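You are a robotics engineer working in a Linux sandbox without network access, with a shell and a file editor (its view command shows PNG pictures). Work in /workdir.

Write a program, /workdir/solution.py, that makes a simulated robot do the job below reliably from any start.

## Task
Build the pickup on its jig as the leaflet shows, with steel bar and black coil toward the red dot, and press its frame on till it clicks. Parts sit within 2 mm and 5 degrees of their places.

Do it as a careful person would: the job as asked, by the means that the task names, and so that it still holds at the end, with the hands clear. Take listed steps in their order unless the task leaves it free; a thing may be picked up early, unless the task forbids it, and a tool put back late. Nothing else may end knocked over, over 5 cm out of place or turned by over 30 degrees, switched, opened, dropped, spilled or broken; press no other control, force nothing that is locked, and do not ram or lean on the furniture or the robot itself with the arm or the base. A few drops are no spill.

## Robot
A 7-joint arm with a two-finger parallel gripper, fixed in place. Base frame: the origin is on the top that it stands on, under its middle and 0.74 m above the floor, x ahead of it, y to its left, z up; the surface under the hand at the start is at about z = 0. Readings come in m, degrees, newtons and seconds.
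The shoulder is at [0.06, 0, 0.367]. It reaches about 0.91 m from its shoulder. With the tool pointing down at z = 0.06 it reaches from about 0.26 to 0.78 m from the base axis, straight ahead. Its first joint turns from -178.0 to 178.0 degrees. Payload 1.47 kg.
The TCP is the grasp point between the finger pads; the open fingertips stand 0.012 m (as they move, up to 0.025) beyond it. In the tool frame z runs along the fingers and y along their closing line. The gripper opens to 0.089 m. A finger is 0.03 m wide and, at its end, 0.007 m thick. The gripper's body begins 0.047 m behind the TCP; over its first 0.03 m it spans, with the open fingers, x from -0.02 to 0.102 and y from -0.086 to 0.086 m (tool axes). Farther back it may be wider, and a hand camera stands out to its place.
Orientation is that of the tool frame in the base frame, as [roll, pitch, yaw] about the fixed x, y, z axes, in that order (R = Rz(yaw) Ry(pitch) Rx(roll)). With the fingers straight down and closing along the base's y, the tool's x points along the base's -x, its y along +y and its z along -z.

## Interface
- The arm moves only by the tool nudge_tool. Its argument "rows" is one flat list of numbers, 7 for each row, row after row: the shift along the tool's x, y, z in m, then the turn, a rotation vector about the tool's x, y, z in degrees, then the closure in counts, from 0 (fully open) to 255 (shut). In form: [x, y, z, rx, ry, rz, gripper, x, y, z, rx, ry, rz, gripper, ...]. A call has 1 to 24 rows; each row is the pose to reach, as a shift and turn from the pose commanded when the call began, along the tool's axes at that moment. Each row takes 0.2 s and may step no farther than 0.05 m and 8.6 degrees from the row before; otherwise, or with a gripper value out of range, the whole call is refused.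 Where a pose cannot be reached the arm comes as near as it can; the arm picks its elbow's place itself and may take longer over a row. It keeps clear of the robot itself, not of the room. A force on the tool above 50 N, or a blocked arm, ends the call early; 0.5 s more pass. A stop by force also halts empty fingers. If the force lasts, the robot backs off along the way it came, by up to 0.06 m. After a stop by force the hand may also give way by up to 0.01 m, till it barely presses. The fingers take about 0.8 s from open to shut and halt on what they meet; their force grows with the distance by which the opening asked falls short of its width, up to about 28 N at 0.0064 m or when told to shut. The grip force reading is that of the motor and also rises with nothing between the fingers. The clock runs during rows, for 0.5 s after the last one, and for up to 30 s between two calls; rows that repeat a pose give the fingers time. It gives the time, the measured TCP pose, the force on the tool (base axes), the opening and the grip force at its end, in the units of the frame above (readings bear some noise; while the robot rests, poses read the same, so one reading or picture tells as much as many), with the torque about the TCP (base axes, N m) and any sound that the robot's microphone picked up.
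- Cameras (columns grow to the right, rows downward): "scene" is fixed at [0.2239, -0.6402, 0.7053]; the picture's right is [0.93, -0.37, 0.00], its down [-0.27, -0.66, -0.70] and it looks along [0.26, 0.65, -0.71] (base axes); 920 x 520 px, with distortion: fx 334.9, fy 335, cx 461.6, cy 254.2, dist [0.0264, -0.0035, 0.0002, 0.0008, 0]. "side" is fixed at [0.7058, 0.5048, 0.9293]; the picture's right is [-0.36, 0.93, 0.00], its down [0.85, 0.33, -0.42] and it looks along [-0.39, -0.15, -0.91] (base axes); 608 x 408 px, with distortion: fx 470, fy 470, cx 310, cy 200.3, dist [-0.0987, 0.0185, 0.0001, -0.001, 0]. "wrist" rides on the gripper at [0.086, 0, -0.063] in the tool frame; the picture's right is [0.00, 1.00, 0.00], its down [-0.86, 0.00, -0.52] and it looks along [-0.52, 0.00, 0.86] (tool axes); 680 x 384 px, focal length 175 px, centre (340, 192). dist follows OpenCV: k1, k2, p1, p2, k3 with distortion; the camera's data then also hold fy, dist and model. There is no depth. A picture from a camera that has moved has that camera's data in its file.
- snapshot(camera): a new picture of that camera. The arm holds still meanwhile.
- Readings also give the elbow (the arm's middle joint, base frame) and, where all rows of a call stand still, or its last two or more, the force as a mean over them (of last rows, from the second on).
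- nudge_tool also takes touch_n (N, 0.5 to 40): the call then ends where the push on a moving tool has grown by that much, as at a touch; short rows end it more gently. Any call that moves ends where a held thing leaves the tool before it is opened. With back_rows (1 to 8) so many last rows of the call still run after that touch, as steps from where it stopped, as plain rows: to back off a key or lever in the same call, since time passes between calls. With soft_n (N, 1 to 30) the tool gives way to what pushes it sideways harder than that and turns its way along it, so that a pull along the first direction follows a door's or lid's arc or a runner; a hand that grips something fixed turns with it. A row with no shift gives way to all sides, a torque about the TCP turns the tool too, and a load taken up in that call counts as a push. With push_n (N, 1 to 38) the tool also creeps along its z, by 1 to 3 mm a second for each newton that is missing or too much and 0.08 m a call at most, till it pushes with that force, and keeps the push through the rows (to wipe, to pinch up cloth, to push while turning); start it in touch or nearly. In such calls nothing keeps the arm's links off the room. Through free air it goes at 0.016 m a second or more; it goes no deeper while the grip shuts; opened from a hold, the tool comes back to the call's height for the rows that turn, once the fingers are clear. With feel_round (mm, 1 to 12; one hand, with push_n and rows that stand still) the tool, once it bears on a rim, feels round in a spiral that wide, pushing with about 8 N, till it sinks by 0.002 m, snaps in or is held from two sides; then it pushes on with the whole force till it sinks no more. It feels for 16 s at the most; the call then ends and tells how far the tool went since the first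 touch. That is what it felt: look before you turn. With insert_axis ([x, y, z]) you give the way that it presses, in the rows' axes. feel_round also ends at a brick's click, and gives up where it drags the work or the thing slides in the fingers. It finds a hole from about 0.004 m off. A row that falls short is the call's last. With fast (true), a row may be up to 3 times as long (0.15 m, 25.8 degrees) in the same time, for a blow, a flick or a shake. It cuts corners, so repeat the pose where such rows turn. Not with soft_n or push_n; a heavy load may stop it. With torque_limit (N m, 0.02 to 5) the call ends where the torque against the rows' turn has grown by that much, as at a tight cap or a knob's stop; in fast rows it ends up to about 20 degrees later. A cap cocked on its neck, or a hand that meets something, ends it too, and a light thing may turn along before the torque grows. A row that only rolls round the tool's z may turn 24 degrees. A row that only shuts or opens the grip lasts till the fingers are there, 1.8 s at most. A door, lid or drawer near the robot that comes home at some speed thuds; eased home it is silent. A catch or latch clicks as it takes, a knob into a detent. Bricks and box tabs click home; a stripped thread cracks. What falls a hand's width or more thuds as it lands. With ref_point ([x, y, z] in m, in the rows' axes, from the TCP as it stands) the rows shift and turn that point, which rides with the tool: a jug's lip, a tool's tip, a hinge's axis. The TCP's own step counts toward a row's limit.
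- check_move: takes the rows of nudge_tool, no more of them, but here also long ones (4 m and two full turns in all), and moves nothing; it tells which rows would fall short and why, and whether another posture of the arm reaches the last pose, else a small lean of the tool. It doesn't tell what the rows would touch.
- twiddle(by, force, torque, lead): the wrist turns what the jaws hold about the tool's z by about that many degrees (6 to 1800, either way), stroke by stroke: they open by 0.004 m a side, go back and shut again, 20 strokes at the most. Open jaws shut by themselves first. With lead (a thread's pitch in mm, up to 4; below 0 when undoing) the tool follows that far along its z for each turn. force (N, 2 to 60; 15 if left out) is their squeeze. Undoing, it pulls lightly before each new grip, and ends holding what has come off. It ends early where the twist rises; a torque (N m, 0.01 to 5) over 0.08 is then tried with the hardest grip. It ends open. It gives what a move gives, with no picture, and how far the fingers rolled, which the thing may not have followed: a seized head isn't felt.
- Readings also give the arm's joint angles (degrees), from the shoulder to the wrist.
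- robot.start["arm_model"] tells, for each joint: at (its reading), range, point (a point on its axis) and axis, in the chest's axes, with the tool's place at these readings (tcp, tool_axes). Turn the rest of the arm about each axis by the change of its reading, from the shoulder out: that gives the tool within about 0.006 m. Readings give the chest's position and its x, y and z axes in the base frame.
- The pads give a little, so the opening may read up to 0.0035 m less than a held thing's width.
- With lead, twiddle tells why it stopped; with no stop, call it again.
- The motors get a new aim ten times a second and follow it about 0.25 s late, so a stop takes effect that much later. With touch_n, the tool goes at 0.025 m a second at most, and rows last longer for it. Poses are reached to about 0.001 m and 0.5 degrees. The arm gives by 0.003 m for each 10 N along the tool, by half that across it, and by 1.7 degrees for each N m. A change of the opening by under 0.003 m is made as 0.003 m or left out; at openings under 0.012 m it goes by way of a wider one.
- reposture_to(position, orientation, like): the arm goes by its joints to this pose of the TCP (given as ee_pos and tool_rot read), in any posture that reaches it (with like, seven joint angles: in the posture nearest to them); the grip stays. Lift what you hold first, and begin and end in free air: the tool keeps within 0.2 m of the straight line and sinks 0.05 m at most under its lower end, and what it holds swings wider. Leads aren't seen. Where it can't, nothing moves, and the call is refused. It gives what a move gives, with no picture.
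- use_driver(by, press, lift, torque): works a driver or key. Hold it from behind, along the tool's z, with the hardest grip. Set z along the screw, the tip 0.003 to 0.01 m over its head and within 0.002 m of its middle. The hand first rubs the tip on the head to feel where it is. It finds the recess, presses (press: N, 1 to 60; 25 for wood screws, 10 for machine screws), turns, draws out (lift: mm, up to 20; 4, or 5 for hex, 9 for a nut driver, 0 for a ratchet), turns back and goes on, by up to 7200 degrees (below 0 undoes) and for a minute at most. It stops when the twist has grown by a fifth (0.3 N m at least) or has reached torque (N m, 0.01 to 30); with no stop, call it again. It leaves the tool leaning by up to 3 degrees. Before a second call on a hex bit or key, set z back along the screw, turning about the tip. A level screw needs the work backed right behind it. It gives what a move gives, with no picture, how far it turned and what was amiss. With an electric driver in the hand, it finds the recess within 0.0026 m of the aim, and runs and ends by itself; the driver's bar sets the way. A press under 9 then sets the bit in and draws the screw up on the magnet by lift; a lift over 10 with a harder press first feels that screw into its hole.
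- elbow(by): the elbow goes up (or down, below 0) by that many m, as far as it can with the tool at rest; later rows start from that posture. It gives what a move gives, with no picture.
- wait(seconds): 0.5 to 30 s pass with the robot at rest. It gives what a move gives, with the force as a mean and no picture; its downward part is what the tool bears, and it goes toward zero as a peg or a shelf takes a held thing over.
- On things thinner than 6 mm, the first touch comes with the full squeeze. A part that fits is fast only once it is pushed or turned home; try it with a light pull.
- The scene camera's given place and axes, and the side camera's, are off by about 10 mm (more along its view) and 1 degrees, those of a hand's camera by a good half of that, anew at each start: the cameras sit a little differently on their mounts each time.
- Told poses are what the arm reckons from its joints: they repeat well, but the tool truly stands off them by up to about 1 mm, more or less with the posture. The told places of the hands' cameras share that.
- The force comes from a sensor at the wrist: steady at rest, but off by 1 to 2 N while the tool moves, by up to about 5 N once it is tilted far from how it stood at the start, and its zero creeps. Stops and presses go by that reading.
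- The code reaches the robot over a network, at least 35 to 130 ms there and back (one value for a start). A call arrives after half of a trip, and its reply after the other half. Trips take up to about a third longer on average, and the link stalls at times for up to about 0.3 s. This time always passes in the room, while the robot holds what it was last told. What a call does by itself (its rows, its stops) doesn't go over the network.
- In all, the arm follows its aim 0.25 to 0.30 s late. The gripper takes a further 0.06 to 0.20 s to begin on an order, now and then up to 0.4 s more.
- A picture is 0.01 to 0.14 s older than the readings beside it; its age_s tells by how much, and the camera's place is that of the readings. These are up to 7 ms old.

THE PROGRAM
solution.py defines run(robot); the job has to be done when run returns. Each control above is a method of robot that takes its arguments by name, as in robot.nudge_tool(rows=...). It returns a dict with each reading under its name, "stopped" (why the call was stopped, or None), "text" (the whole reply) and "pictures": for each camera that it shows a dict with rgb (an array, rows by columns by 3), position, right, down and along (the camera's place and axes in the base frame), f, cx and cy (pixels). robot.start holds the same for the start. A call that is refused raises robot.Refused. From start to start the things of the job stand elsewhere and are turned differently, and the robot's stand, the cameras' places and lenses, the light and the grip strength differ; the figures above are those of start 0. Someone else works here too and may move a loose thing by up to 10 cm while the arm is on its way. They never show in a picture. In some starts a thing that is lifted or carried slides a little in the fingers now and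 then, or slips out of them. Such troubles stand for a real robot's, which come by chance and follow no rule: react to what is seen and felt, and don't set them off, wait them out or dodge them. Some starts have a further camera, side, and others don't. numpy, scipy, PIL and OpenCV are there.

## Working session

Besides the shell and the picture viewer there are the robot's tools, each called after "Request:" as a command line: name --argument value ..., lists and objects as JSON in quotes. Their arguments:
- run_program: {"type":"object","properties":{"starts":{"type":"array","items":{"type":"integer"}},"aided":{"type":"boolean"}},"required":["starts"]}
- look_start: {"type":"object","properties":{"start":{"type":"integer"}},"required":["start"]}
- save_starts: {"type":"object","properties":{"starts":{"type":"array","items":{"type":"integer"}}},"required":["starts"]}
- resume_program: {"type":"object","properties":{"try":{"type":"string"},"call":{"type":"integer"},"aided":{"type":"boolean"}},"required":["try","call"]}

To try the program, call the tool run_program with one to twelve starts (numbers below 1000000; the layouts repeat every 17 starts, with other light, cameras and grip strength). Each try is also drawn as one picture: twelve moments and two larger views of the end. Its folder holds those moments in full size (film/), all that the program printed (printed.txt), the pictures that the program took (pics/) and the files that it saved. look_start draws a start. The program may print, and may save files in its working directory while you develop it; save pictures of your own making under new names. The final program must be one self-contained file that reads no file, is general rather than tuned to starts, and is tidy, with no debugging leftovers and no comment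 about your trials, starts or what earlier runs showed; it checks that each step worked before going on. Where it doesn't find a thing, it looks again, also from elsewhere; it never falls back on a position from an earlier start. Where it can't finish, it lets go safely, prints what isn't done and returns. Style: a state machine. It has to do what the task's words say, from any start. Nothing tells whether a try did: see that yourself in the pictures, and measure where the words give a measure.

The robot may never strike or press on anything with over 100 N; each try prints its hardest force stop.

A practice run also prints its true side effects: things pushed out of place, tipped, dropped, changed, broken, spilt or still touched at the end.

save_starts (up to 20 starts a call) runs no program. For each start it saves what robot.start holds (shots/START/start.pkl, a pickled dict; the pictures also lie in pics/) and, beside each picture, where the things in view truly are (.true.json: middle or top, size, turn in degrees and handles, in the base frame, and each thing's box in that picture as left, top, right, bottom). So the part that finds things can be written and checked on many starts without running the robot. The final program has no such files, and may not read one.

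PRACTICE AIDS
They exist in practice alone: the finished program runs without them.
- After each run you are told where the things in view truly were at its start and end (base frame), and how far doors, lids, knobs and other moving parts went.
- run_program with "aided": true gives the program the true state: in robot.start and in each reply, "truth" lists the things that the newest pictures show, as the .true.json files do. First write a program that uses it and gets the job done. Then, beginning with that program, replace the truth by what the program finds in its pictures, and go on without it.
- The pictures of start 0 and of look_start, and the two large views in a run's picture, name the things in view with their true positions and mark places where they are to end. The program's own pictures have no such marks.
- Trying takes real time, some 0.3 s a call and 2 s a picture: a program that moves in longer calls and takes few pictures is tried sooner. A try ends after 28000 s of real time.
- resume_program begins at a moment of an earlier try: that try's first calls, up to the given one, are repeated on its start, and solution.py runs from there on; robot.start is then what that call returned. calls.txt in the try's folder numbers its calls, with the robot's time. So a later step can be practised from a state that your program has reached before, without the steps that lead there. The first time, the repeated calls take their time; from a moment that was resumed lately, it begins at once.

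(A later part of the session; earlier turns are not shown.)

```bash
cd /workdir && ls && wc -l src/*.py && cat runs/019_start41/log.txt | head -60
```

```text
ba.py
bak
build.py
cal.pkl
cal4.pkl
collect.py
crop.py
dev.py
ev1.py
ev2.py
ev3.py
ev4.py
ev5.py
ev6.py
exp
fitjig.py
fitparts.py
gal.py
geo.py
gt.pkl
jigfit.pkl
jigfit2.pkl
lib0.py
mont.py
partfit.pkl
pics
rectleaf.py
runs
shots
solution.py
src
start0
t1.py
t2.py
t3.py
tab.py
v
  126 src/a_geometry.py
  206 src/b_shapes.py
  143 src/c_vision.py
  345 src/d_search.py
  108 src/e_hand.py
  319 src/f_plan.py
  322 src/g_build.py
 1569 total
[0.0s c0 v0] look_out 
[6.6s c5 v1] calibrate baseplate
!! Setback in 'calibrate': there is no free way for the hand
[6.6s c5 v1] recover 
[8.8s c7 v1] look_out 
[14.6s c13 v2] calibrate baseplate
!! Setback in 'calibrate': there is no free way for the hand
[14.6s c13 v2] recover 
[16.8s c15 v2] look_out 
!! Setback in 'look_out': it found no way there; nothing moved
[17.6s c16 v2] recover 
[19.8s c18 v2] look_out 
[26.6s c24 v3] calibrate baseplate
   share [70]
   share [86]
   share [87]
   share [85]
[49.6s c40 v7] survey baseplate
   found baseplate:[-138, -211, 0, -4, 0, 8] magnet:[108, -90, 0, -4, 0, 89] spacer:[248, 58, 0, 14, 0, -53] steel bar:[10, 140, 0, 10, 0, 10] cream coil:[-98, 95, 3, 0, -6, 171] black coil:[112, 101, 2, -21, 0, 92] face plate:[170, -90, 16, 0, 0, 1] frame:[0, -179, 0, 0, 0, -24]
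[87.0s c70 v15] inspect baseplate
!! Setback in 'inspect': there is no free way for the hand
[101.5s c73 v15] recover baseplate
[103.5s c75 v15] survey baseplate
!! Setback in 'survey': there is no free way for the hand
[103.5s c75 v15] recover baseplate
[105.5s c77 v15] survey baseplate
!! Setback in 'survey': there is no free way for the hand
[105.5s c77 v15] recover baseplate
[107.4s c79 v15] survey baseplate
!! Setback in 'survey': there is no free way for the hand
[107.4s c79 v15] recover baseplate
[109.4s c81 v15] survey baseplate
!! Setback in 'survey': there is no free way for the hand
[109.4s c81 v15] recover baseplate
[111.4s c83 v15] survey baseplate
!! Setback in 'survey': there is no free way for the hand
[111.4s c83 v15] recover baseplate
[113.3s c85 v15] survey baseplate
!! Setback in 'survey': there is no free way for the hand
[113.3s c85 v15] recover baseplate
[115.3s c87 v15] survey baseplate
!! Setback in 'survey': there is no free way for the hand
[115.3s c87 v15] recover baseplate
[117.3s c89 v15] survey baseplate
!! Setback in 'survey': there is no free way for the hand
[117.3s c89 v15] recover baseplate
[119.4s c91 v15] survey baseplate
!! Setback in 'survey': there is no free way for the hand
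[119.4s c91 v15] recover baseplate
[121.3s c93 v15] survey baseplate
!! Setback in 'survey': there is no free way for the hand
[121.3s c93 v15] recover baseplate
[123.3s c95 v15] survey baseplate
!! Setback in 'survey': there is no free way for the hand
[123.3s c95 v15] recover baseplate
[125.3s c97 v15] survey baseplate
!! Setback in 'survey': there is no free way for the hand
[125.3s c97 v15] recover baseplate
[127.2s c99 v15] survey baseplate
!! Setback in 'survey': there is no free way for the hand
```

```bash
cd /workdir && cat src/a_geometry.py src/b_shapes.py src/e_hand.py
```

```text
"""Builds a humbucker pickup on its jig with a seven-joint arm and its wrist camera.

Lengths are in mm, angles in degrees, and poses are 4 x 4 matrices. The bench
frame is the jig's: x along the jig, y away from its red dot, z up from the mat.
"""
import itertools
from dataclasses import dataclass
from functools import cache

import cv2
import numpy as np
from numpy.linalg import inv, norm
from scipy.spatial.transform import Rotation


# ---------------------------------------------------------------- geometry

def shift(x=0.0, y=0.0, z=0.0):
    pose = np.eye(4)
    pose[:3, 3] = x, y, z
    return pose


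def turn(x=0.0, y=0.0, z=0.0):
    """A turn about the fixed x, y and z axes, in that order."""
    pose = np.eye(4)
    pose[:3, :3] = Rotation.from_euler("xyz", [x, y, z], degrees=True).as_matrix()
    return pose


def from_step(step):
    """The pose of six numbers: a shift and a rotation vector."""
    pose = shift(*step[:3])
    pose[:3, :3] = Rotation.from_rotvec(step[3:], degrees=True).as_matrix()
    return pose


def to_step(pose):
    return np.r_[pose[:3, 3], Rotation.from_matrix(pose[:3, :3]).as_rotvec(degrees=True)]


def placed(pose, position):
    pose = pose.copy()
    pose[:3, 3] = position
    return pose


def apply(pose, points):
    return np.asarray(points, float) @ pose[:3, :3].T + pose[:3, 3]


def unit(vectors):
    return vectors / (norm(vectors, axis=-1, keepdims=True) + 1e-12)


def wrap(angle):
    return (angle + 180.0) % 360.0 - 180.0


def heading_of(pose):
    return np.degrees(np.arctan2(pose[1, 0], pose[0, 0]))


def tilt_of(pose):
    """The angle between the pose's z axis and the vertical."""
    return np.degrees(np.arccos(np.clip(pose[2, 2], -1.0, 1.0)))


def downward(position, heading, pitch=0.0):
    """A tool pose with the fingers down and the camera toward heading; pitch raises the camera."""
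    return shift(*position) @ turn(x=180, z=heading) @ turn(y=pitch)


class Boxes:
    """A set of turned boxes."""

    SIGNS = np.array(list(itertools.product((-1.0, 1.0), repeat=3)))

    def __init__(self, centres, axes, halves):
        self.centres, self.axes, self.halves = centres, axes, halves

    @classmethod
    def spanning(cls, *spans):
        """Upright boxes, each given as (x0, x1, y0, y1, z0, z1)."""
        spans = np.array(spans, float).reshape(-1, 3, 2)
        return cls(spans.mean(2), np.tile(np.eye(3), (len(spans), 1, 1)), np.ptp(spans, axis=2) / 2)

    @classmethod
    def joined(cls, sets):
        sets = [cls.spanning(), *sets]
        return cls(*(np.concatenate([getattr(s, key) for s in sets]) for key in ("centres", "axes", "halves")))

    def __getitem__(self, index):
        return Boxes(self.centres[index], self.axes[index], self.halves[index])

    def at(self, pose):
        return Boxes(apply(pose, self.centres), pose[:3, :3] @ self.axes, self.halves)

    def grown(self, margin):
        return Boxes(self.centres, self.axes, np.maximum(self.halves + margin, 0.01))

    def corners(self):
        return self.centres[:, None] + (self.SIGNS * self.halves[:, None]) @ self.axes.transpose(0, 2, 1)

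    def hide(self, points, eye):
        """Whether a box lies between each point and the eye."""
        start = (points[None] - self.centres[:, None]) @ self.axes
        along = (eye - points)[None] @ self.axes + 1e-9
        low, high = (-self.halves[:, None] - start) / along, (self.halves[:, None] - start) / along
        enter, leave = np.minimum(low, high).max(2), np.maximum(low, high).min(2)
        return ((leave > np.maximum(enter, 0.0)) & (enter < 1.0)).any(0)

    def clearance(self, other, enough=30.0):
        """A lower bound of the distance to another set, by separating axes; below 0 if they overlap."""
        apart = other.centres[None] - self.centres[:, None]
        reach = norm(self.halves, axis=1)[:, None] + norm(other.halves, axis=1)[None]
        i, j = np.nonzero(norm(apart, axis=2) < reach + enough)
        if not len(i):
            return enough
        mine, theirs = self.axes[i].transpose(0, 2, 1), other.axes[j].transpose(0, 2, 1)
        crossed = np.cross(mine[:, :, None], theirs[:, None]).reshape(-1, 9, 3)
        lines = np.concatenate([mine, theirs, unit(crossed)], axis=1)
        gaps = (np.abs(lines @ apart[i, j][..., None]) - np.abs(lines @ self.axes[i]) @ self.halves[i][..., None]
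                - np.abs(lines @ other.axes[j]) @ other.halves[j][..., None])[..., 0]
        gaps[:, 6:][norm(crossed, axis=2) < 1e-3] = -np.inf
        return min(enough, gaps.max(1).min())


# ---------------------------------------------------------------- the things on the bench

UP = np.array([0.0, 0.0, 1.0])


def straight(start, end, spacing=3.0):
    """Samples of a straight edge, each a point and the edge's direction."""
    start, end = np.array(start, float), np.array(end, float)
    count = max(1, round(norm(end - start) / spacing))
    share = (np.arange(count) + 0.5)[:, None] / count
    return np.stack([start + share * (end - start), np.tile(unit(end - start), (count, 1))], axis=1)


def curved(x, y, z, radius, start=0.0, end=360.0):
    count = max(1, round(abs(end - start) / 360 * max(8, 2.5 * radius)))
    angles = np.radians(start + (end - start) * (np.arange(count) + 0.5) / count)
    outward = np.c_[np.cos(angles), np.sin(angles), np.zeros(count)]
    return np.stack([[x, y, z] + radius * outward, np.cross(UP, outward)], axis=1)


def outline(x, y, z, radii=(0.0, 0.0), spacing=3.0):
    """A rectangle of half sizes x and y, anticlockwise, rounded by radii at its -x and +x ends."""
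    back, front = (max(radius, 0.8) for radius in radii)
    runs = [straight((back - x, -y, z), (x - front, -y, z), spacing),
            straight((x - front, y, z), (back - x, y, z), spacing)]
    for side, radius, rounded in ((-1, back, radii[0]), (1, front, radii[1])):
        if y - radius > 1:
            runs.append(straight((side * x, side * (radius - y), z), (side * x, side * (y - radius), z),
                                 min(spacing, y / 2)))
        if rounded:
            first = 90 - 90 * side
            runs.append(curved(side * (x - radius), side * (y - radius), z, radius, first, first + 90))
            runs.append(curved(side * (x - radius), side * (radius - y), z, radius, first - 90, first))
    return np.concatenate(runs)


def between_faces(samples, first, second):
    """Edge samples with the normals of the two faces that meet there."""
    faces = [np.broadcast_to(face, (len(samples), 3))[:, None] for face in (first, second)]
    return np.concatenate([samples, *faces], axis=1)


def drawn(*samples):
    """Edges that lie in an upward face."""
    return between_faces(np.concatenate(samples), UP, UP)


def rim(samples, face=UP):
    """Edges between a level face and the walls around it."""
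    return between_faces(samples, face, np.cross(samples[:, 1], UP))


def prism(x, y, bottom, top, radii=(0.0, 0.0), spacing=3.0):
    edges = [rim(outline(x, y, top, radii, spacing)), rim(outline(x, y, bottom, radii, spacing), -UP)]
    if not any(radii):
        edges += [between_faces(straight((i * x, j * y, bottom + 1), (i * x, j * y, top - 1), min(spacing, 2.0)),
                                (i, 0, 0), (0, j, 0)) for i in (-1, 1) for j in (-1, 1)]
    return np.concatenate(edges)


def moved(edges, x=0.0, y=0.0):
    edges = edges.copy()
    edges[:, 0] += x, y, 0.0
    return edges


def overturned(edges, height):
    """The same edges on the underside of a thing of that height."""
    edges = edges * (1, 1, -1)
    edges[:, 0, 2] += height
    return edges


@dataclass(eq=False)
class Shape:
    """A thing's visible edges and the boxes that fill it, from the middle of its underside."""
    size: tuple
    edges: np.ndarray
    boxes: Boxes


def jig_shape():
    marks = [curved(0, -36, 20.25, 8.9)] + [curved(x, y, 20.3, 3.6) for x in (-62, 62) for y in (-37, 37)]
    edges = [prism(74.65, 49.7, 0.8, 19.3, spacing=6), rim(outline(33.8, 15.8, 31.1)), drawn(*marks)]
    return Shape((150, 100, 32), np.concatenate(edges),
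                 Boxes.spanning((-75, 75, -50, 50, 0, 20), (-34, 34, -16, 16, 20, 32)))


def rack_shape():
    edges = [prism(50, 125, 0, 6, spacing=6)]
    edges += [moved(prism(2.5, 120, 6, 16, spacing=6), x) for x in (-24, 24)]
    return Shape((100, 250, 16), np.concatenate(edges),
                 Boxes.spanning((-50, 50, -125, 125, 0, 6), (-26.5, -21.5, -120, 120, 6, 16),
                                (21.5, 26.5, -120, 120, 6, 16)))


def baseplate_shape():
    edges = [rim(outline(36.5, 21, 8.1, (3, 3))), rim(outline(34, 18.6, 10.6, (2, 2), spacing=6))]
    for side in (-1, 1):
        edges.append(drawn(straight((side * 43.5, -5, 1.6), (side * 43.5, 5, 1.6), 2),
                           *(straight((side * 38, y, 1.6), (side * 42.5, y, 1.6), 1.5) for y in (-6, 6))))
        edges.append(moved(rim(outline(1.2, 4.5, 12.8)), side * 31.2))
    posts = [(x - 1, x + 1, y - 1, y + 1, 10, 27) for x in (-20, 20) for y in (-9.5, 9.5)]
    return Shape((73, 42, 10), np.concatenate(edges),
                 Boxes.spanning((-36.5, 36.5, -21, 21, 6, 10), (-43.5, -35, -6, 6, 0, 2), (35, 43.5, -6, 6, 0, 2),
                                (-32.4, -30, -4.5, 4.5, 10, 12.8), (30, 32.4, -4.5, 4.5, 10, 12.8), *posts))


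def magnet_shape():
    return Shape((58, 10, 6), prism(29, 5, 0.4, 5.8), Boxes.spanning((-29, 29, -5, 5, 0, 6)))


def bar_shape():
    halves = np.concatenate([moved(prism(12.55, 3.8, 0.3, 6), x) for x in (-16.55, 16.55)])
    halves = halves[(np.abs(halves[:, 0, :2]) > (4.1, 2.0)).any(1)]
    top = np.concatenate([drawn(curved(-20, 0, 6, 1.4), curved(20, 0, 6, 1.4)),
                          rim(straight((3, 1.6, 6), (-3, 1.6, 6), 2)), rim(straight((-3, -1.6, 6), (3, -1.6, 6), 2))])
    return Shape((58, 7.5, 6), np.concatenate([halves, top, overturned(top, 6)]),
                 Boxes.spanning((-29, 29, -3.75, 3.75, 0, 6)))


def coil_shape(poles):
    """A coil whose pole pieces reach up to that height; its +x end is the round one."""
    holes = drawn(curved(-20, 0, 11, 1.4), curved(20, 0, 11, 1.4))
    winding = np.concatenate([straight((-27, 8.9, z), (24, 8.9, z)) for z in (1.7, 9.4)])
    screws = [straight((x + side, 0, 11.6), (x + side, 0, poles), 1.3) for x in range(-25, 26, 10) for side in (-2, 2)]
    flank = between_faces(np.concatenate([winding, *(screws if poles > 12 else ())]), (0, 0.2, 0), (0, 0.2, 0))
    edges = [prism(33.6, 9.2, 0.7, 11, (5, 9.2)), holes, overturned(holes, 11), flank, flank * (1, -1, 1),
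             drawn(*(curved(x, 0, poles, 2.15) for x in range(-25, 26, 10)))]
    return Shape((64, 18.4, 11), np.concatenate(edges),
                 Boxes.spanning((-32.3, 32.3, -9.2, 9.2, 0, 11), (-27, 27, -0.9, 0.9, 10, poles + 0.5)))


def plate_shape():
    holes = drawn(*(curved(x, -9.5, 2.9, 2.5) for x in range(-25, 26, 10)))
    return Shape((68, 37, 3), np.concatenate([prism(33.9, 18.5, 0.2, 2.9), holes, overturned(holes, 3)]),
                 Boxes.spanning((-34, 34, -18.5, 18.5, 0, 3)))


def frame_shape():
    edges = [rim(outline(36.5, 21.1, 24, (3.4, 3.4))), drawn(outline(31.3, 15.8, 24, (2, 2))),
             rim(outline(36.5, 21.1, 0.3, (3.4, 3.4), spacing=6), -UP),
             overturned(drawn(outline(34.3, 18.9, 0, (2, 2), spacing=6)), 0)]
    return Shape((73, 42, 24), np.concatenate(edges),
                 Boxes.spanning((-36.5, 36.5, -21, -16, 0, 24), (-36.5, 36.5, 16, 21, 0, 24),
                                (-36.5, -31.5, -21, 21, 0, 24), (31.5, 36.5, -21, 21, 0, 24)))


@dataclass(eq=False)
class Part:
    """A part of the pickup.

    seat is its place from the baseplate's underside, entry the height over it at which it hangs free, and
    proud how far it stands up till it is pressed. grips are those that leave room at the seat: the axis that
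    the fingers close along, how far their middle lies from the part's, and their tips' height over its
    underside. lies are the rolls at which it can rest and looks different. clarity is the usual support of its
    edges, and tones are the ranges of its darkest and its brightest look, as shares of the jig's wood.
    """
    name: str
    shape: Shape
    seat: tuple
    entry: float
    grips: tuple
    lies: tuple
    clarity: float
    tones: tuple = ((0, 2), (0, 2))
    reversible: bool = True
    proud: float = 0.0


PALE, DARK, BLACK, STEEL = ((0.75, 2), (0, 2)), ((0, 0.45), (0, 0.52)), ((0, 0.5), (0, 0.75)), ((0.3, 0.7), (0.5, 2))
BASEPLATE = Part("baseplate", baseplate_shape(), (0, 0, 0), 14, (("y", 0, 3), ("y", -8, 3), ("y", 8, 3)), (0,), 0.40)
MAGNET = Part("magnet", magnet_shape(), (0, 0, 10.5), 20, (("y", 0, 2),), (0, 90), 0.48, DARK)
SPACER = Part("spacer", bar_shape(), (0, 9.5, 10.5), 20, (("x", 12, 1.3),), (0, 90), 0.40, PALE)
KEEPER = Part("steel bar", bar_shape(), (0, -9.5, 10.5), 20, (("x", -12, 1.3),), (0, 90), 0.38, STEEL)
CREAM_COIL = Part("cream coil", coil_shape(11), (0, 9.5, 16.5), 14, (("x", 7, 2),), (0, 90, 180), 0.38, PALE,
                  reversible=False)
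BLACK_COIL = Part("black coil", coil_shape(14.3), (0, -9.5, 16.5), 14, (("x", -7.5, 2),), (0, 90, 180), 0.29, BLACK,
                  reversible=False)
FACE_PLATE = Part("face plate", plate_shape(), (0, 0, 27.5), 9, (("x", 0, -4), ("x", 0, 0)), (0,), 0.42,
                  reversible=False)
FRAME = Part("frame", frame_shape(), (0, 0, 8.5), 27, (("y", 0, 12), ("y", -8, 12), ("y", 8, 12), ("x", 0, 12)),
             (0, 90, 180), 0.48, proud=1.3)
STEPS = (BASEPLATE, MAGNET, SPACER, KEEPER, CREAM_COIL, BLACK_COIL, FACE_PLATE, FRAME)
BASEPLATE_HEIGHT = 25.5
JIG, RACK = jig_shape(), rack_shape()
RACK_PLACES = (-170, 170)


@cache
def stack_shape(parts):
    """These parts together, each in its seat."""
    edges = [part.shape.edges.copy() for part in parts]
    for part, own in zip(parts, edges):
        own[:, 0] += part.seat
    return Shape(BASEPLATE.shape.size, np.concatenate(edges),
                 Boxes.joined(part.shape.boxes.at(shift(*part.seat)) for part in parts))


def covers(upper, lower):
    """Whether one part lies over the middle of another in the stack."""
    if FRAME in (upper, lower):
        return upper is FRAME and lower is not FRAME
    return upper.seat[2] > lower.seat[2] and abs(upper.seat[1] - lower.seat[1]) < 12


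# ---------------------------------------------------------------- the hand

OPEN = 88.8
SHOULDER = np.array([60.0, 0.0, 367.0])


class Setback(Exception):
    """A step went wrong, so that the bench has to be looked at afresh."""


def bearing_of(pose):
    x, y, _ = pose[:3, 3] - SHOULDER
    return float(np.degrees(np.arctan2(y, x)))


def wrist_roll(pose):
    """About the angle of the last joint at a pose."""
    return float(wrap(bearing_of(pose) - heading_of(pose)))


class Hand:
    """The robot's controls, in mm and poses. aim is where the last order takes the tool, pose where it was read."""

    def __init__(self, robot):
        self.robot = robot
        self.mount = View.MOUNT
        self.closure = 0
        self.clicked = False
        self.read(robot.start)
        self.aim = self.pose

    def read(self, reply):
        self.pose = shift(*np.multiply(reply["ee_pos"], 1000)) @ turn(*reply["tool_rot"])
        self.gap = 1000 * reply["finger_gap"]
        self.force = np.array(reply["contact_force"], float)
        self.elbow_swing = abs(reply["joint angles"][2])
        self.clicked |= any(sound in str(reply.get("heard")) for sound in ("snap", "click"))
        return reply

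    def follow(self, poses, **options):
        """Goes through the poses, one a row. Tells whether a touch that was asked for ended the move."""
        for start in range(0, len(poses), 20):
            leg = poses[start:start + 20]
            steps = [to_step(inv(self.aim) @ pose) for pose in leg]
            rows = [float(value) for step in steps for value in (*step[:3] / 1000, *step[3:], self.closure)]
            stopped = self.read(self.robot.nudge_tool(rows=rows, **options))["stopped"]
            self.aim = self.pose if stopped else leg[-1]
            if stopped and "touch_n" not in options:
                raise Setback(stopped)
            if stopped:
                return True
        return False

    def line_to(self, pose, stride=45.0, **options):
        step = to_step(inv(self.aim) @ pose)
        count = int(max(norm(step[:3]) / stride, norm(step[3:]) / 8)) + 1
        return self.follow([self.aim @ from_step(step * k / count) for k in range(1, count + 1)], **options)

    def rise(self, distance, stride=10.0, **options):
        return self.line_to(shift(z=distance) @ self.aim, stride, **options)

    def open_to(self, gap):
        closure = int(np.clip(round(255 * (1 - gap / OPEN)), 0, 255))
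        if closure != self.closure:
            self.closure = closure
            self.follow([self.aim])

    def rest(self):
        """Waits till the arm has stopped creeping."""
        for _ in range(5):
            before = self.pose
            self.read(self.robot.wait(seconds=0.5))
            if norm(self.pose[:3, 3] - before[:3, 3]) < 0.15:
                break
        self.aim = self.pose

    def settle(self, goal):
        """Goes to a pose close by and works off what the servos leave."""
        for _ in range(4):
            self.line_to(goal, stride=10)
            self.rest()
            error = to_step(inv(goal) @ self.pose)
            if norm(error[:2]) < 0.25 and abs(error[5]) < 0.2:
                break

    def look(self):
        self.rest()
        return View(self.robot.snapshot(camera="wrist")["pictures"]["wrist"], self.pose, self.mount, self.gap)

    def unwind(self, pose):
        """Rises over everything and goes to a pose by the joints, into the posture with the elbow up."""
        self.rise(max(370 - self.aim[2, 3], 1), stride=45)
        self.read(self.robot.reposture_to(
            position=list(pose[:3, 3] / 1000),
            orientation=list(Rotation.from_matrix(pose[:3, :3]).as_euler("xyz", degrees=True)),
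            like=[bearing_of(pose), 0, 0, 120, 0, 60, wrist_roll(pose)]))
        self.rest()

    def bear_down(self, most, depth):
        """Pushes down ever harder till it clicks, giving way to what pushes the tool aside."""
        top = self.pose[2, 3]
        for _ in range(16):
            if self.clicked or self.force[2] > most or top - self.pose[2, 3] > depth:
                break
            self.line_to(shift(*np.clip(0.2 * self.force[:2], -1.0, 1.0), -1.5) @ self.aim, stride=1.0)
        self.line_to(shift(z=0.5) @ self.pose, stride=3.0)
```

```bash
cd /workdir && cat src/f_plan.py
```

```text
# ---------------------------------------------------------------- planning

PALM = Boxes.spanning((-38, 38, -60, 60, -150, -60), (30, 106, -45, 45, -110, -47), (-55, 55, -55, 55, -290, -150))
STAND = Boxes.spanning((-140, 135, -135, 260, 0, 102), (-5, 125, -65, 65, 102, 420))
SHELVES = Boxes.spanning((-800, -288, 210, 500, 0, 330), (288, 800, 210, 500, 0, 330))
SHEET = Boxes.spanning((-215, 215, -3, 300, -60, 5))
MAT = Boxes.spanning((-1200, 1200, -1200, 1200, -100, 0))
HOVER = 36.0


def hand_boxes(gap):
    return Boxes.joined([finger_boxes(gap), PALM])


def reachable(pose):
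    """Whether the arm gets to a pose with its elbow up and no joint at its limit."""
    axis = pose[:3, 2]
    flange = pose[:3, 3] - 247 * axis - SHOULDER
    inward = -flange * (1, 1, 0)
    wrist = flange + 76 * unit(inward - axis * (inward @ axis))
    return norm(wrist[:2]) > 168 and norm(wrist) < 641 and abs(wrist_roll(pose)) < 158


def lean_and_heading(pose):
    """A tool pose as a lean (a level rotation vector) after a heading that the last joint can follow."""
    axis = np.cross(-UP, pose[:3, 2])
    lean = unit(axis) * (180 - tilt_of(pose))
    upright = from_step(np.r_[0, 0, 0, -lean]) @ pose
    return lean, bearing_of(pose) - wrap(bearing_of(pose) - heading_of(upright))


def glide(start, goal, stride):
    """Rows from one pose to another that turn the way round that the last joint allows."""
    first, last = (np.r_[pose[:3, 3], np.hstack(lean_and_heading(pose))] for pose in (start, goal))
    change = last - first
    count = int(max(norm(change[:3]) / stride, (norm(change[3:6]) + abs(change[6])) / 8)) + 1
    states = [first + change * k / count for k in range(1, count + 1)]
    return [from_step(state[:6]) @ turn(x=180, z=state[6]) for state in states] if norm(change) > 0.01 else []


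def raised(pose, height):
    return placed(pose, (*pose[:2, 3], max(pose[2, 3], height)))


class Bench:
    """What is known of the bench: its fixtures, the stack built so far and the loose parts.

    base is the pose of the baseplate in its seat, and wood the red level of the jig in the pictures.
    """

    def __init__(self, jig_pose):
        self.jig = Body(JIG, jig_pose)
        self.leaflet = jig_pose @ shift(0, 145) @ turn(x=63)
        self.base = jig_pose @ shift(z=BASEPLATE_HEIGHT)
        self.wood = 200.0
        self.built = []
        self.loose = {}

    @property
    def frame(self):
        return self.jig.pose

    def stack(self):
        return [Body(stack_shape(tuple(self.built)), self.base)] if self.built else []

    def fixtures(self):
        return [self.jig, *(Body(RACK, self.frame @ shift(x)) for x in RACK_PLACES), *self.stack()]

    def bodies(self, without=None):
        return [*self.fixtures(), *(body for part, body in self.loose.items() if part is not without)]

    def furniture(self):
        return Boxes.joined([STAND, SHELVES.at(self.frame), SHEET.at(self.leaflet)])

    def clutter(self, without=None):
        return Boxes.joined([MAT, *(body.boxes for body in self.bodies(without))])

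    def seat_of(self, part):
        return self.base @ shift(*part.seat)

    def is_seated(self, part, pose):
        """Whether a part at that pose lies in its seat, or as deep in it as it goes without a push."""
        ways = [turn(), turn(z=180)][:1 + part.reversible]
        errors = [np.abs(to_step(inv(self.seat_of(part) @ shift(z=part.proud)) @ pose @ way)) for way in ways]
        return any((error < (1.7, 1.7, 1.3 + part.proud, 9, 3, 3)).all() for error in errors)

    def within_reach(self, points):
        """Whether each point lies on the part of the bench where things are sought."""
        return (np.abs(apply(inv(self.frame), points)[:, :2] - (0, -55)) < (400, 325)).all(1)

    def roomy(self, pose, gap, margin=10.0):
        """Whether the arm reaches a pose and the hand keeps clear of the furniture there."""
        return reachable(pose) and hand_boxes(gap).at(pose).clearance(self.furniture(), margin) >= margin

    def route(self, start, goal, gap, load=None):
        """Rows that lift the hand, take it across and lower it to the goal. A load is carried low and slowly."""
        heights, stride = ((68, 86, 105, 170), 30) if load else ((105, 170), 45)
        moving, clutter = Boxes.joined([hand_boxes(gap), *([load.boxes] if load else [])]), self.clutter()
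        for by_hub, height in itertools.product((False, True), heights):
            stops = [raised(start, height), raised(goal, height)]
            if by_hub:
                hub = apply(self.frame, (30, -70, max(height, 130)))
                stops[1:1] = [downward(hub, lean_and_heading(pose)[1]) for pose in (start, goal)]
            legs = list(zip(stops, stops[1:]))
            if all(self.roomy(pose, gap, 4.0) and moving.at(pose).clearance(clutter, 8) >= 8
                   for leg in legs for pose in glide(*leg, 15)):
                return [pose for leg in [(start, stops[0]), *legs, (stops[-1], goal)] for pose in glide(*leg, stride)]
        raise Setback("there is no free way for the hand")


@dataclass(eq=False)
class Grip:
    """A way to hold a part: the tool's pose in the part's frame, the width between the pads, the play
    that each finger has before it closes, and by how much the width may shrink if the part turns flat."""
    tool: np.ndarray
    width: float
    play: float
    cost: float
    squeeze: float = 0.0

    @property
    def opening(self):
        return min(OPEN, self.width + 2 * self.play)


@dataclass(eq=False)
class Transfer:
    """How a part is taken, and its pose where it is set down; that is None if it goes to its seat."""
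    part: Part
    grip: Grip
    spot: np.ndarray = None

    @property
    def roll(self):
        """The part's roll when it is set down."""
        return 0.0 if self.spot is None else np.degrees(np.arctan2(self.spot[2, 1], self.spot[2, 2]))


def grip_pose(axis, flip, slide, tips, pitch, width):
    """The tool's pose over a thing's underside. The fingers close along its axis, with their middle
    slid along the other one and their lowest corner at the height of tips."""
    heading = (90 if axis == "x" else 0) + 180 * flip
    sideways = (0, slide) if axis == "x" else (slide, 0)
    corner = -15 * np.sign(pitch)
    return (shift(*sideways, tips) @ downward((0, 0, 0), heading) @ shift(corner) @ turn(y=pitch)
            @ shift(-corner, 0, -tip_depth(width)))


def seating_grips(part):
    for rank, (axis, slide, tips) in enumerate(part.grips):
        width = part.shape.size["xy".index(axis)]
        for flip, play in itertools.product((0, 1), (4.0, 2.2)):
            yield Grip(grip_pose(axis, flip, slide, tips, 0, width), width, play, rank - play / 2)


def any_grips(part, roll):
    """All grips whose pads get enough of the part's sides or ends.

    A narrow part can also be pinched with the hand leaning sideways, by two opposite long edges.
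    """
    foot, (length, breadth, height) = footing(part, roll)
    bottom, top = (6.0, 8.5) if part is BASEPLATE else (0.0, height)
    middle = shift(z=(bottom + top) / 2)
    depths = {max(1.3, bottom - 3), max(1.3, (bottom + top) / 2 - 1), max(1.3, top - 4)}
    depths, least_area = ({-3.0, 0.0}, 60) if part is FACE_PLATE else (depths, 20)
    ways = [("x", 0, length, breadth / 2 - 3 if breadth > 30 else 3.75, depths), ("y", 0, breadth, length / 2, depths)]
    for lean in (-36, -24, -12, 12, 24, 36) if breadth < 30 else ():
        cos, sin = np.cos(np.radians(lean)), abs(np.sin(np.radians(lean)))
        lower_edge = height / 2 - abs(height * cos - breadth * sin) / 2
        ways.append(("y", lean, breadth * cos + height * sin, length / 2, (lower_edge - 1.5, lower_edge - 3.5)))
    for axis, lean, width, half, depths in ways:
        base = foot @ middle @ turn(x=lean) @ inv(middle)
        across, up = np.meshgrid(np.linspace(-half, half, 21), np.linspace(bottom, top, 9))
        face = np.c_[across.ravel() * (axis == "y"), across.ravel() * (axis == "x"), up.ravel()]
        slides = np.linspace(-1, 1, 9) * (30 if axis == "y" else half + 8)
        for flip, slide, tips, pitch in itertools.product((0, 1), slides, depths, range(-36, 37, 12)):
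            tool = grip_pose(axis, flip, slide, tips, pitch, width)
            x, _, z = apply(inv(tool), face).T
            area = np.mean((np.abs(x) < 15) & (z < tip_depth(width))) * 2 * half * (top - bottom)
            if area > least_area:
                cost = (abs(slide) + abs(pitch) + abs(lean)) / 15 + 60 / area + (axis == "x" or lean != 0) + (tips == 0)
                squeeze = width - min(breadth, height) if lean else 0.0
                yield from (Grip(base @ tool, width, play, cost - play / 2, squeeze) for play in (4.5, 2.2))


def can_take(bench, part, pose, grip):
    """Whether the open hand gets down to a grip, and closes, without touching anything else.

    The thin face plate is taken with the fingertips right down on what it lies on.
    """
    tool, around = pose @ grip.tool, bench.clutter(without=part)
    least = -0.3 if part is FACE_PLATE else 0.6
    if not reachable(tool) or finger_boxes(grip.width).at(tool).clearance(around, 1) < least:
        return False
    around = Boxes.joined([around, part.shape.boxes.at(pose)])
    way_in = [backed_off(pose, grip, distance) for distance in (0, 8, 20, HOVER)]
    return all(hand_boxes(grip.opening).at(step).clearance(around, 1) >= 0.9 and bench.roomy(step, grip.opening, 6)
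               for step in way_in)


def backed_off(pose, grip, distance):
    """The tool's pose at some distance over its grip on a part."""
    return shift(*distance * (pose @ turn(x=-roll_of(pose)))[:3, 2]) @ pose @ grip.tool


def free_spots(bench, part):
    """Places on the open mat in front of the jig, the most convenient first."""
    clutter = Boxes.joined([bench.furniture(), *(body.boxes for body in bench.bodies(without=part))])
    spots = []
    for x, y in itertools.product(range(-150, 301, 25), range(-260, -109, 25)):
        spot = bench.frame @ shift(x, y)
        room = Boxes.spanning((-35, 35, -35, 35, 0, 30)).at(spot).clearance(clutter, 45)
        stretch = abs(norm((spot[:3, 3] - SHOULDER)[:2]) - 450)
        if room > 15:
            spots.append((np.hypot(x, y) + max(0, stretch - 50) * 3 - 6 * room, spot))
    return [spot for _, spot in sorted(spots, key=lambda entry: entry[0])[:4]]


def set_down_pose(bench, part, grip, roll, spots):
    """A pose just over the mat at which a part, held so and rolled so, can be let go; None if there is none."""
    held = Boxes.joined([part.shape.boxes, finger_boxes(grip.width).at(grip.tool)])
    around = bench.clutter(without=part)
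    for spot, yaw in itertools.product(spots, (0, 180, 45, -135, -45, 135, 90, -90)):
        level = spot @ turn(z=yaw)
        pose = level @ shift(z=-held.at(turn(x=roll)).corners()[..., 2].min()) @ turn(x=roll)
        tool = pose @ grip.tool
        if (abs(wrist_roll(tool)) < (120 if tilt_of(tool) > 150 else 50) and PALM.at(tool).clearance(around) > 8
                and bench.roomy(tool, OPEN) and bench.roomy(raised(tool, 105), OPEN)):
            return pose
    return None


def plan_seating(bench, part):
    """A transfer straight to the seat, if the part lies level and such a grip is free."""
    body = bench.loose[part]
    if tilt_of(inv(bench.frame) @ body.pose) > 4:
        return None
    twins = [body.pose, body.pose @ turn(z=180)][:1 + part.reversible]
    seat = bench.seat_of(part)
    options = [(grip.cost + (abs(wrist_roll(pose @ grip.tool)) + abs(wrist_roll(seat @ grip.tool))) / 400, pose, grip)
               for pose in twins for grip in seating_grips(part) if bench.roomy(seat @ grip.tool, grip.opening)]
    for _, pose, grip in sorted(options, key=lambda option: option[0]):
        if can_take(bench, part, pose, grip):
            body.pose = pose
            return Transfer(part, grip)
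    return None


def plan_righting(bench, part, spots):
    """A transfer that takes a fallen part by its ends and rolls it past the point where it tips onto the next face."""
    pose = bench.loose[part].pose
    roll = roll_of(pose)
    _, (length, breadth, height) = footing(part, roll)
    angle = max(52.0, np.degrees(np.arctan2(breadth, height)) + 14)
    options = []
    for grip, way in itertools.product(any_grips(part, roll), (-np.sign(roll),) if abs(roll) == 90 else (-1, 1)):
        rolled = turn(x=roll + way * angle)
        drop = (part.shape.boxes.at(rolled).corners()[..., 2].min()
                - finger_boxes(length).at(rolled @ grip.tool).corners()[..., 2].min())
        if grip.width == length and drop < 9 and tilt_of(rolled @ grip.tool) > 120:
            options.append((grip.cost + max(drop, 0), roll + way * angle, grip))
    for _, new_roll, grip in sorted(options, key=lambda option: option[0]):
        if can_take(bench, part, pose, grip):
            spot = set_down_pose(bench, part, grip, new_roll, spots)
            if spot is not None:
                return Transfer(part, grip, spot)
    return None


def plan_moving(bench, part, spots):
    """A transfer that lays a part level on the open mat."""
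    pose = bench.loose[part].pose
    roll = roll_of(pose)
    for grip in sorted(any_grips(part, roll), key=lambda grip: grip.cost + (180 - tilt_of(pose @ grip.tool)) / 30):
        if can_take(bench, part, pose, grip):
            spot = set_down_pose(bench, part, grip, roll, spots)
            if spot is not None:
                return Transfer(part, grip, spot)
    return None


def plan_transfer(bench, part):
    spots = free_spots(bench, part)
    direct = plan_righting(bench, part, spots) if roll_of(bench.loose[part].pose) else plan_seating(bench, part)
    return direct or plan_moving(bench, part, spots)


def viewpoints(bench, target, earlier, start):
    """Poses for a close look at a point, best first: near it, and from a side not yet seen."""
    options, clutter = [], bench.clutter()
    for heading, back, pitch, lift in itertools.product(range(0, 360, 20), (25, 60, 95), (0, 18), (0, 30)):
        facing = downward((0, 0, 0), heading, pitch)
        eye = target + back * turn(z=heading)[:3, 0]
        pose = placed(facing, (*(eye - apply(facing, View.MOUNT[:3, 3]))[:2], max(82, target[2] + 50) + lift))
        camera = apply(pose, View.MOUNT[:3, 3])
        novelty = min([norm((camera - view.camera[:3, 3])[:2]) for view in earlier] + [100])
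        swing = abs(lean_and_heading(pose)[1] - lean_and_heading(start)[1])
        options.append((0.6 * abs(back - 35) + 0.5 * pitch + lift + 0.12 * swing - novelty, pose))
    return (pose for _, pose in sorted(options, key=lambda option: option[0])
            if bench.roomy(pose, OPEN) and hand_boxes(OPEN).at(pose).clearance(clutter, 10) >= 10)


def jig_viewpoints(frame, lowest):
    """Poses for looks at the jig from several sides, ever closer."""
    for swing, back, height in ((0, 30, 200), (100, 50, 130), (20, 30, lowest), (-100, 50, lowest)):
        heading = bearing_of(frame) + swing
        yield downward(frame[:3, 3] + (back - 86) * turn(z=heading)[:3, 0] + (0, 0, height), heading)


def survey_viewpoints(bench, wide):
    """Poses over the bench's quarters, each drawn in toward the jig till there is room for the hand."""
    corners = ((170, -110), (170, 80), (-170, 80), (-170, -110))
    for swing, order in ((-40, 1), (40, -1)) if wide else ((-90, 1), (90, -1)):
        for corner in corners[::order]:
            poses = (bench.frame @ downward((*share * np.array(corner) * (1.5 if wide else 1), 170), swing)
                     for share in np.arange(1, 0, -0.1))
            yield from itertools.islice((pose for pose in poses if bench.roomy(pose, OPEN, 15)), 1)
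```

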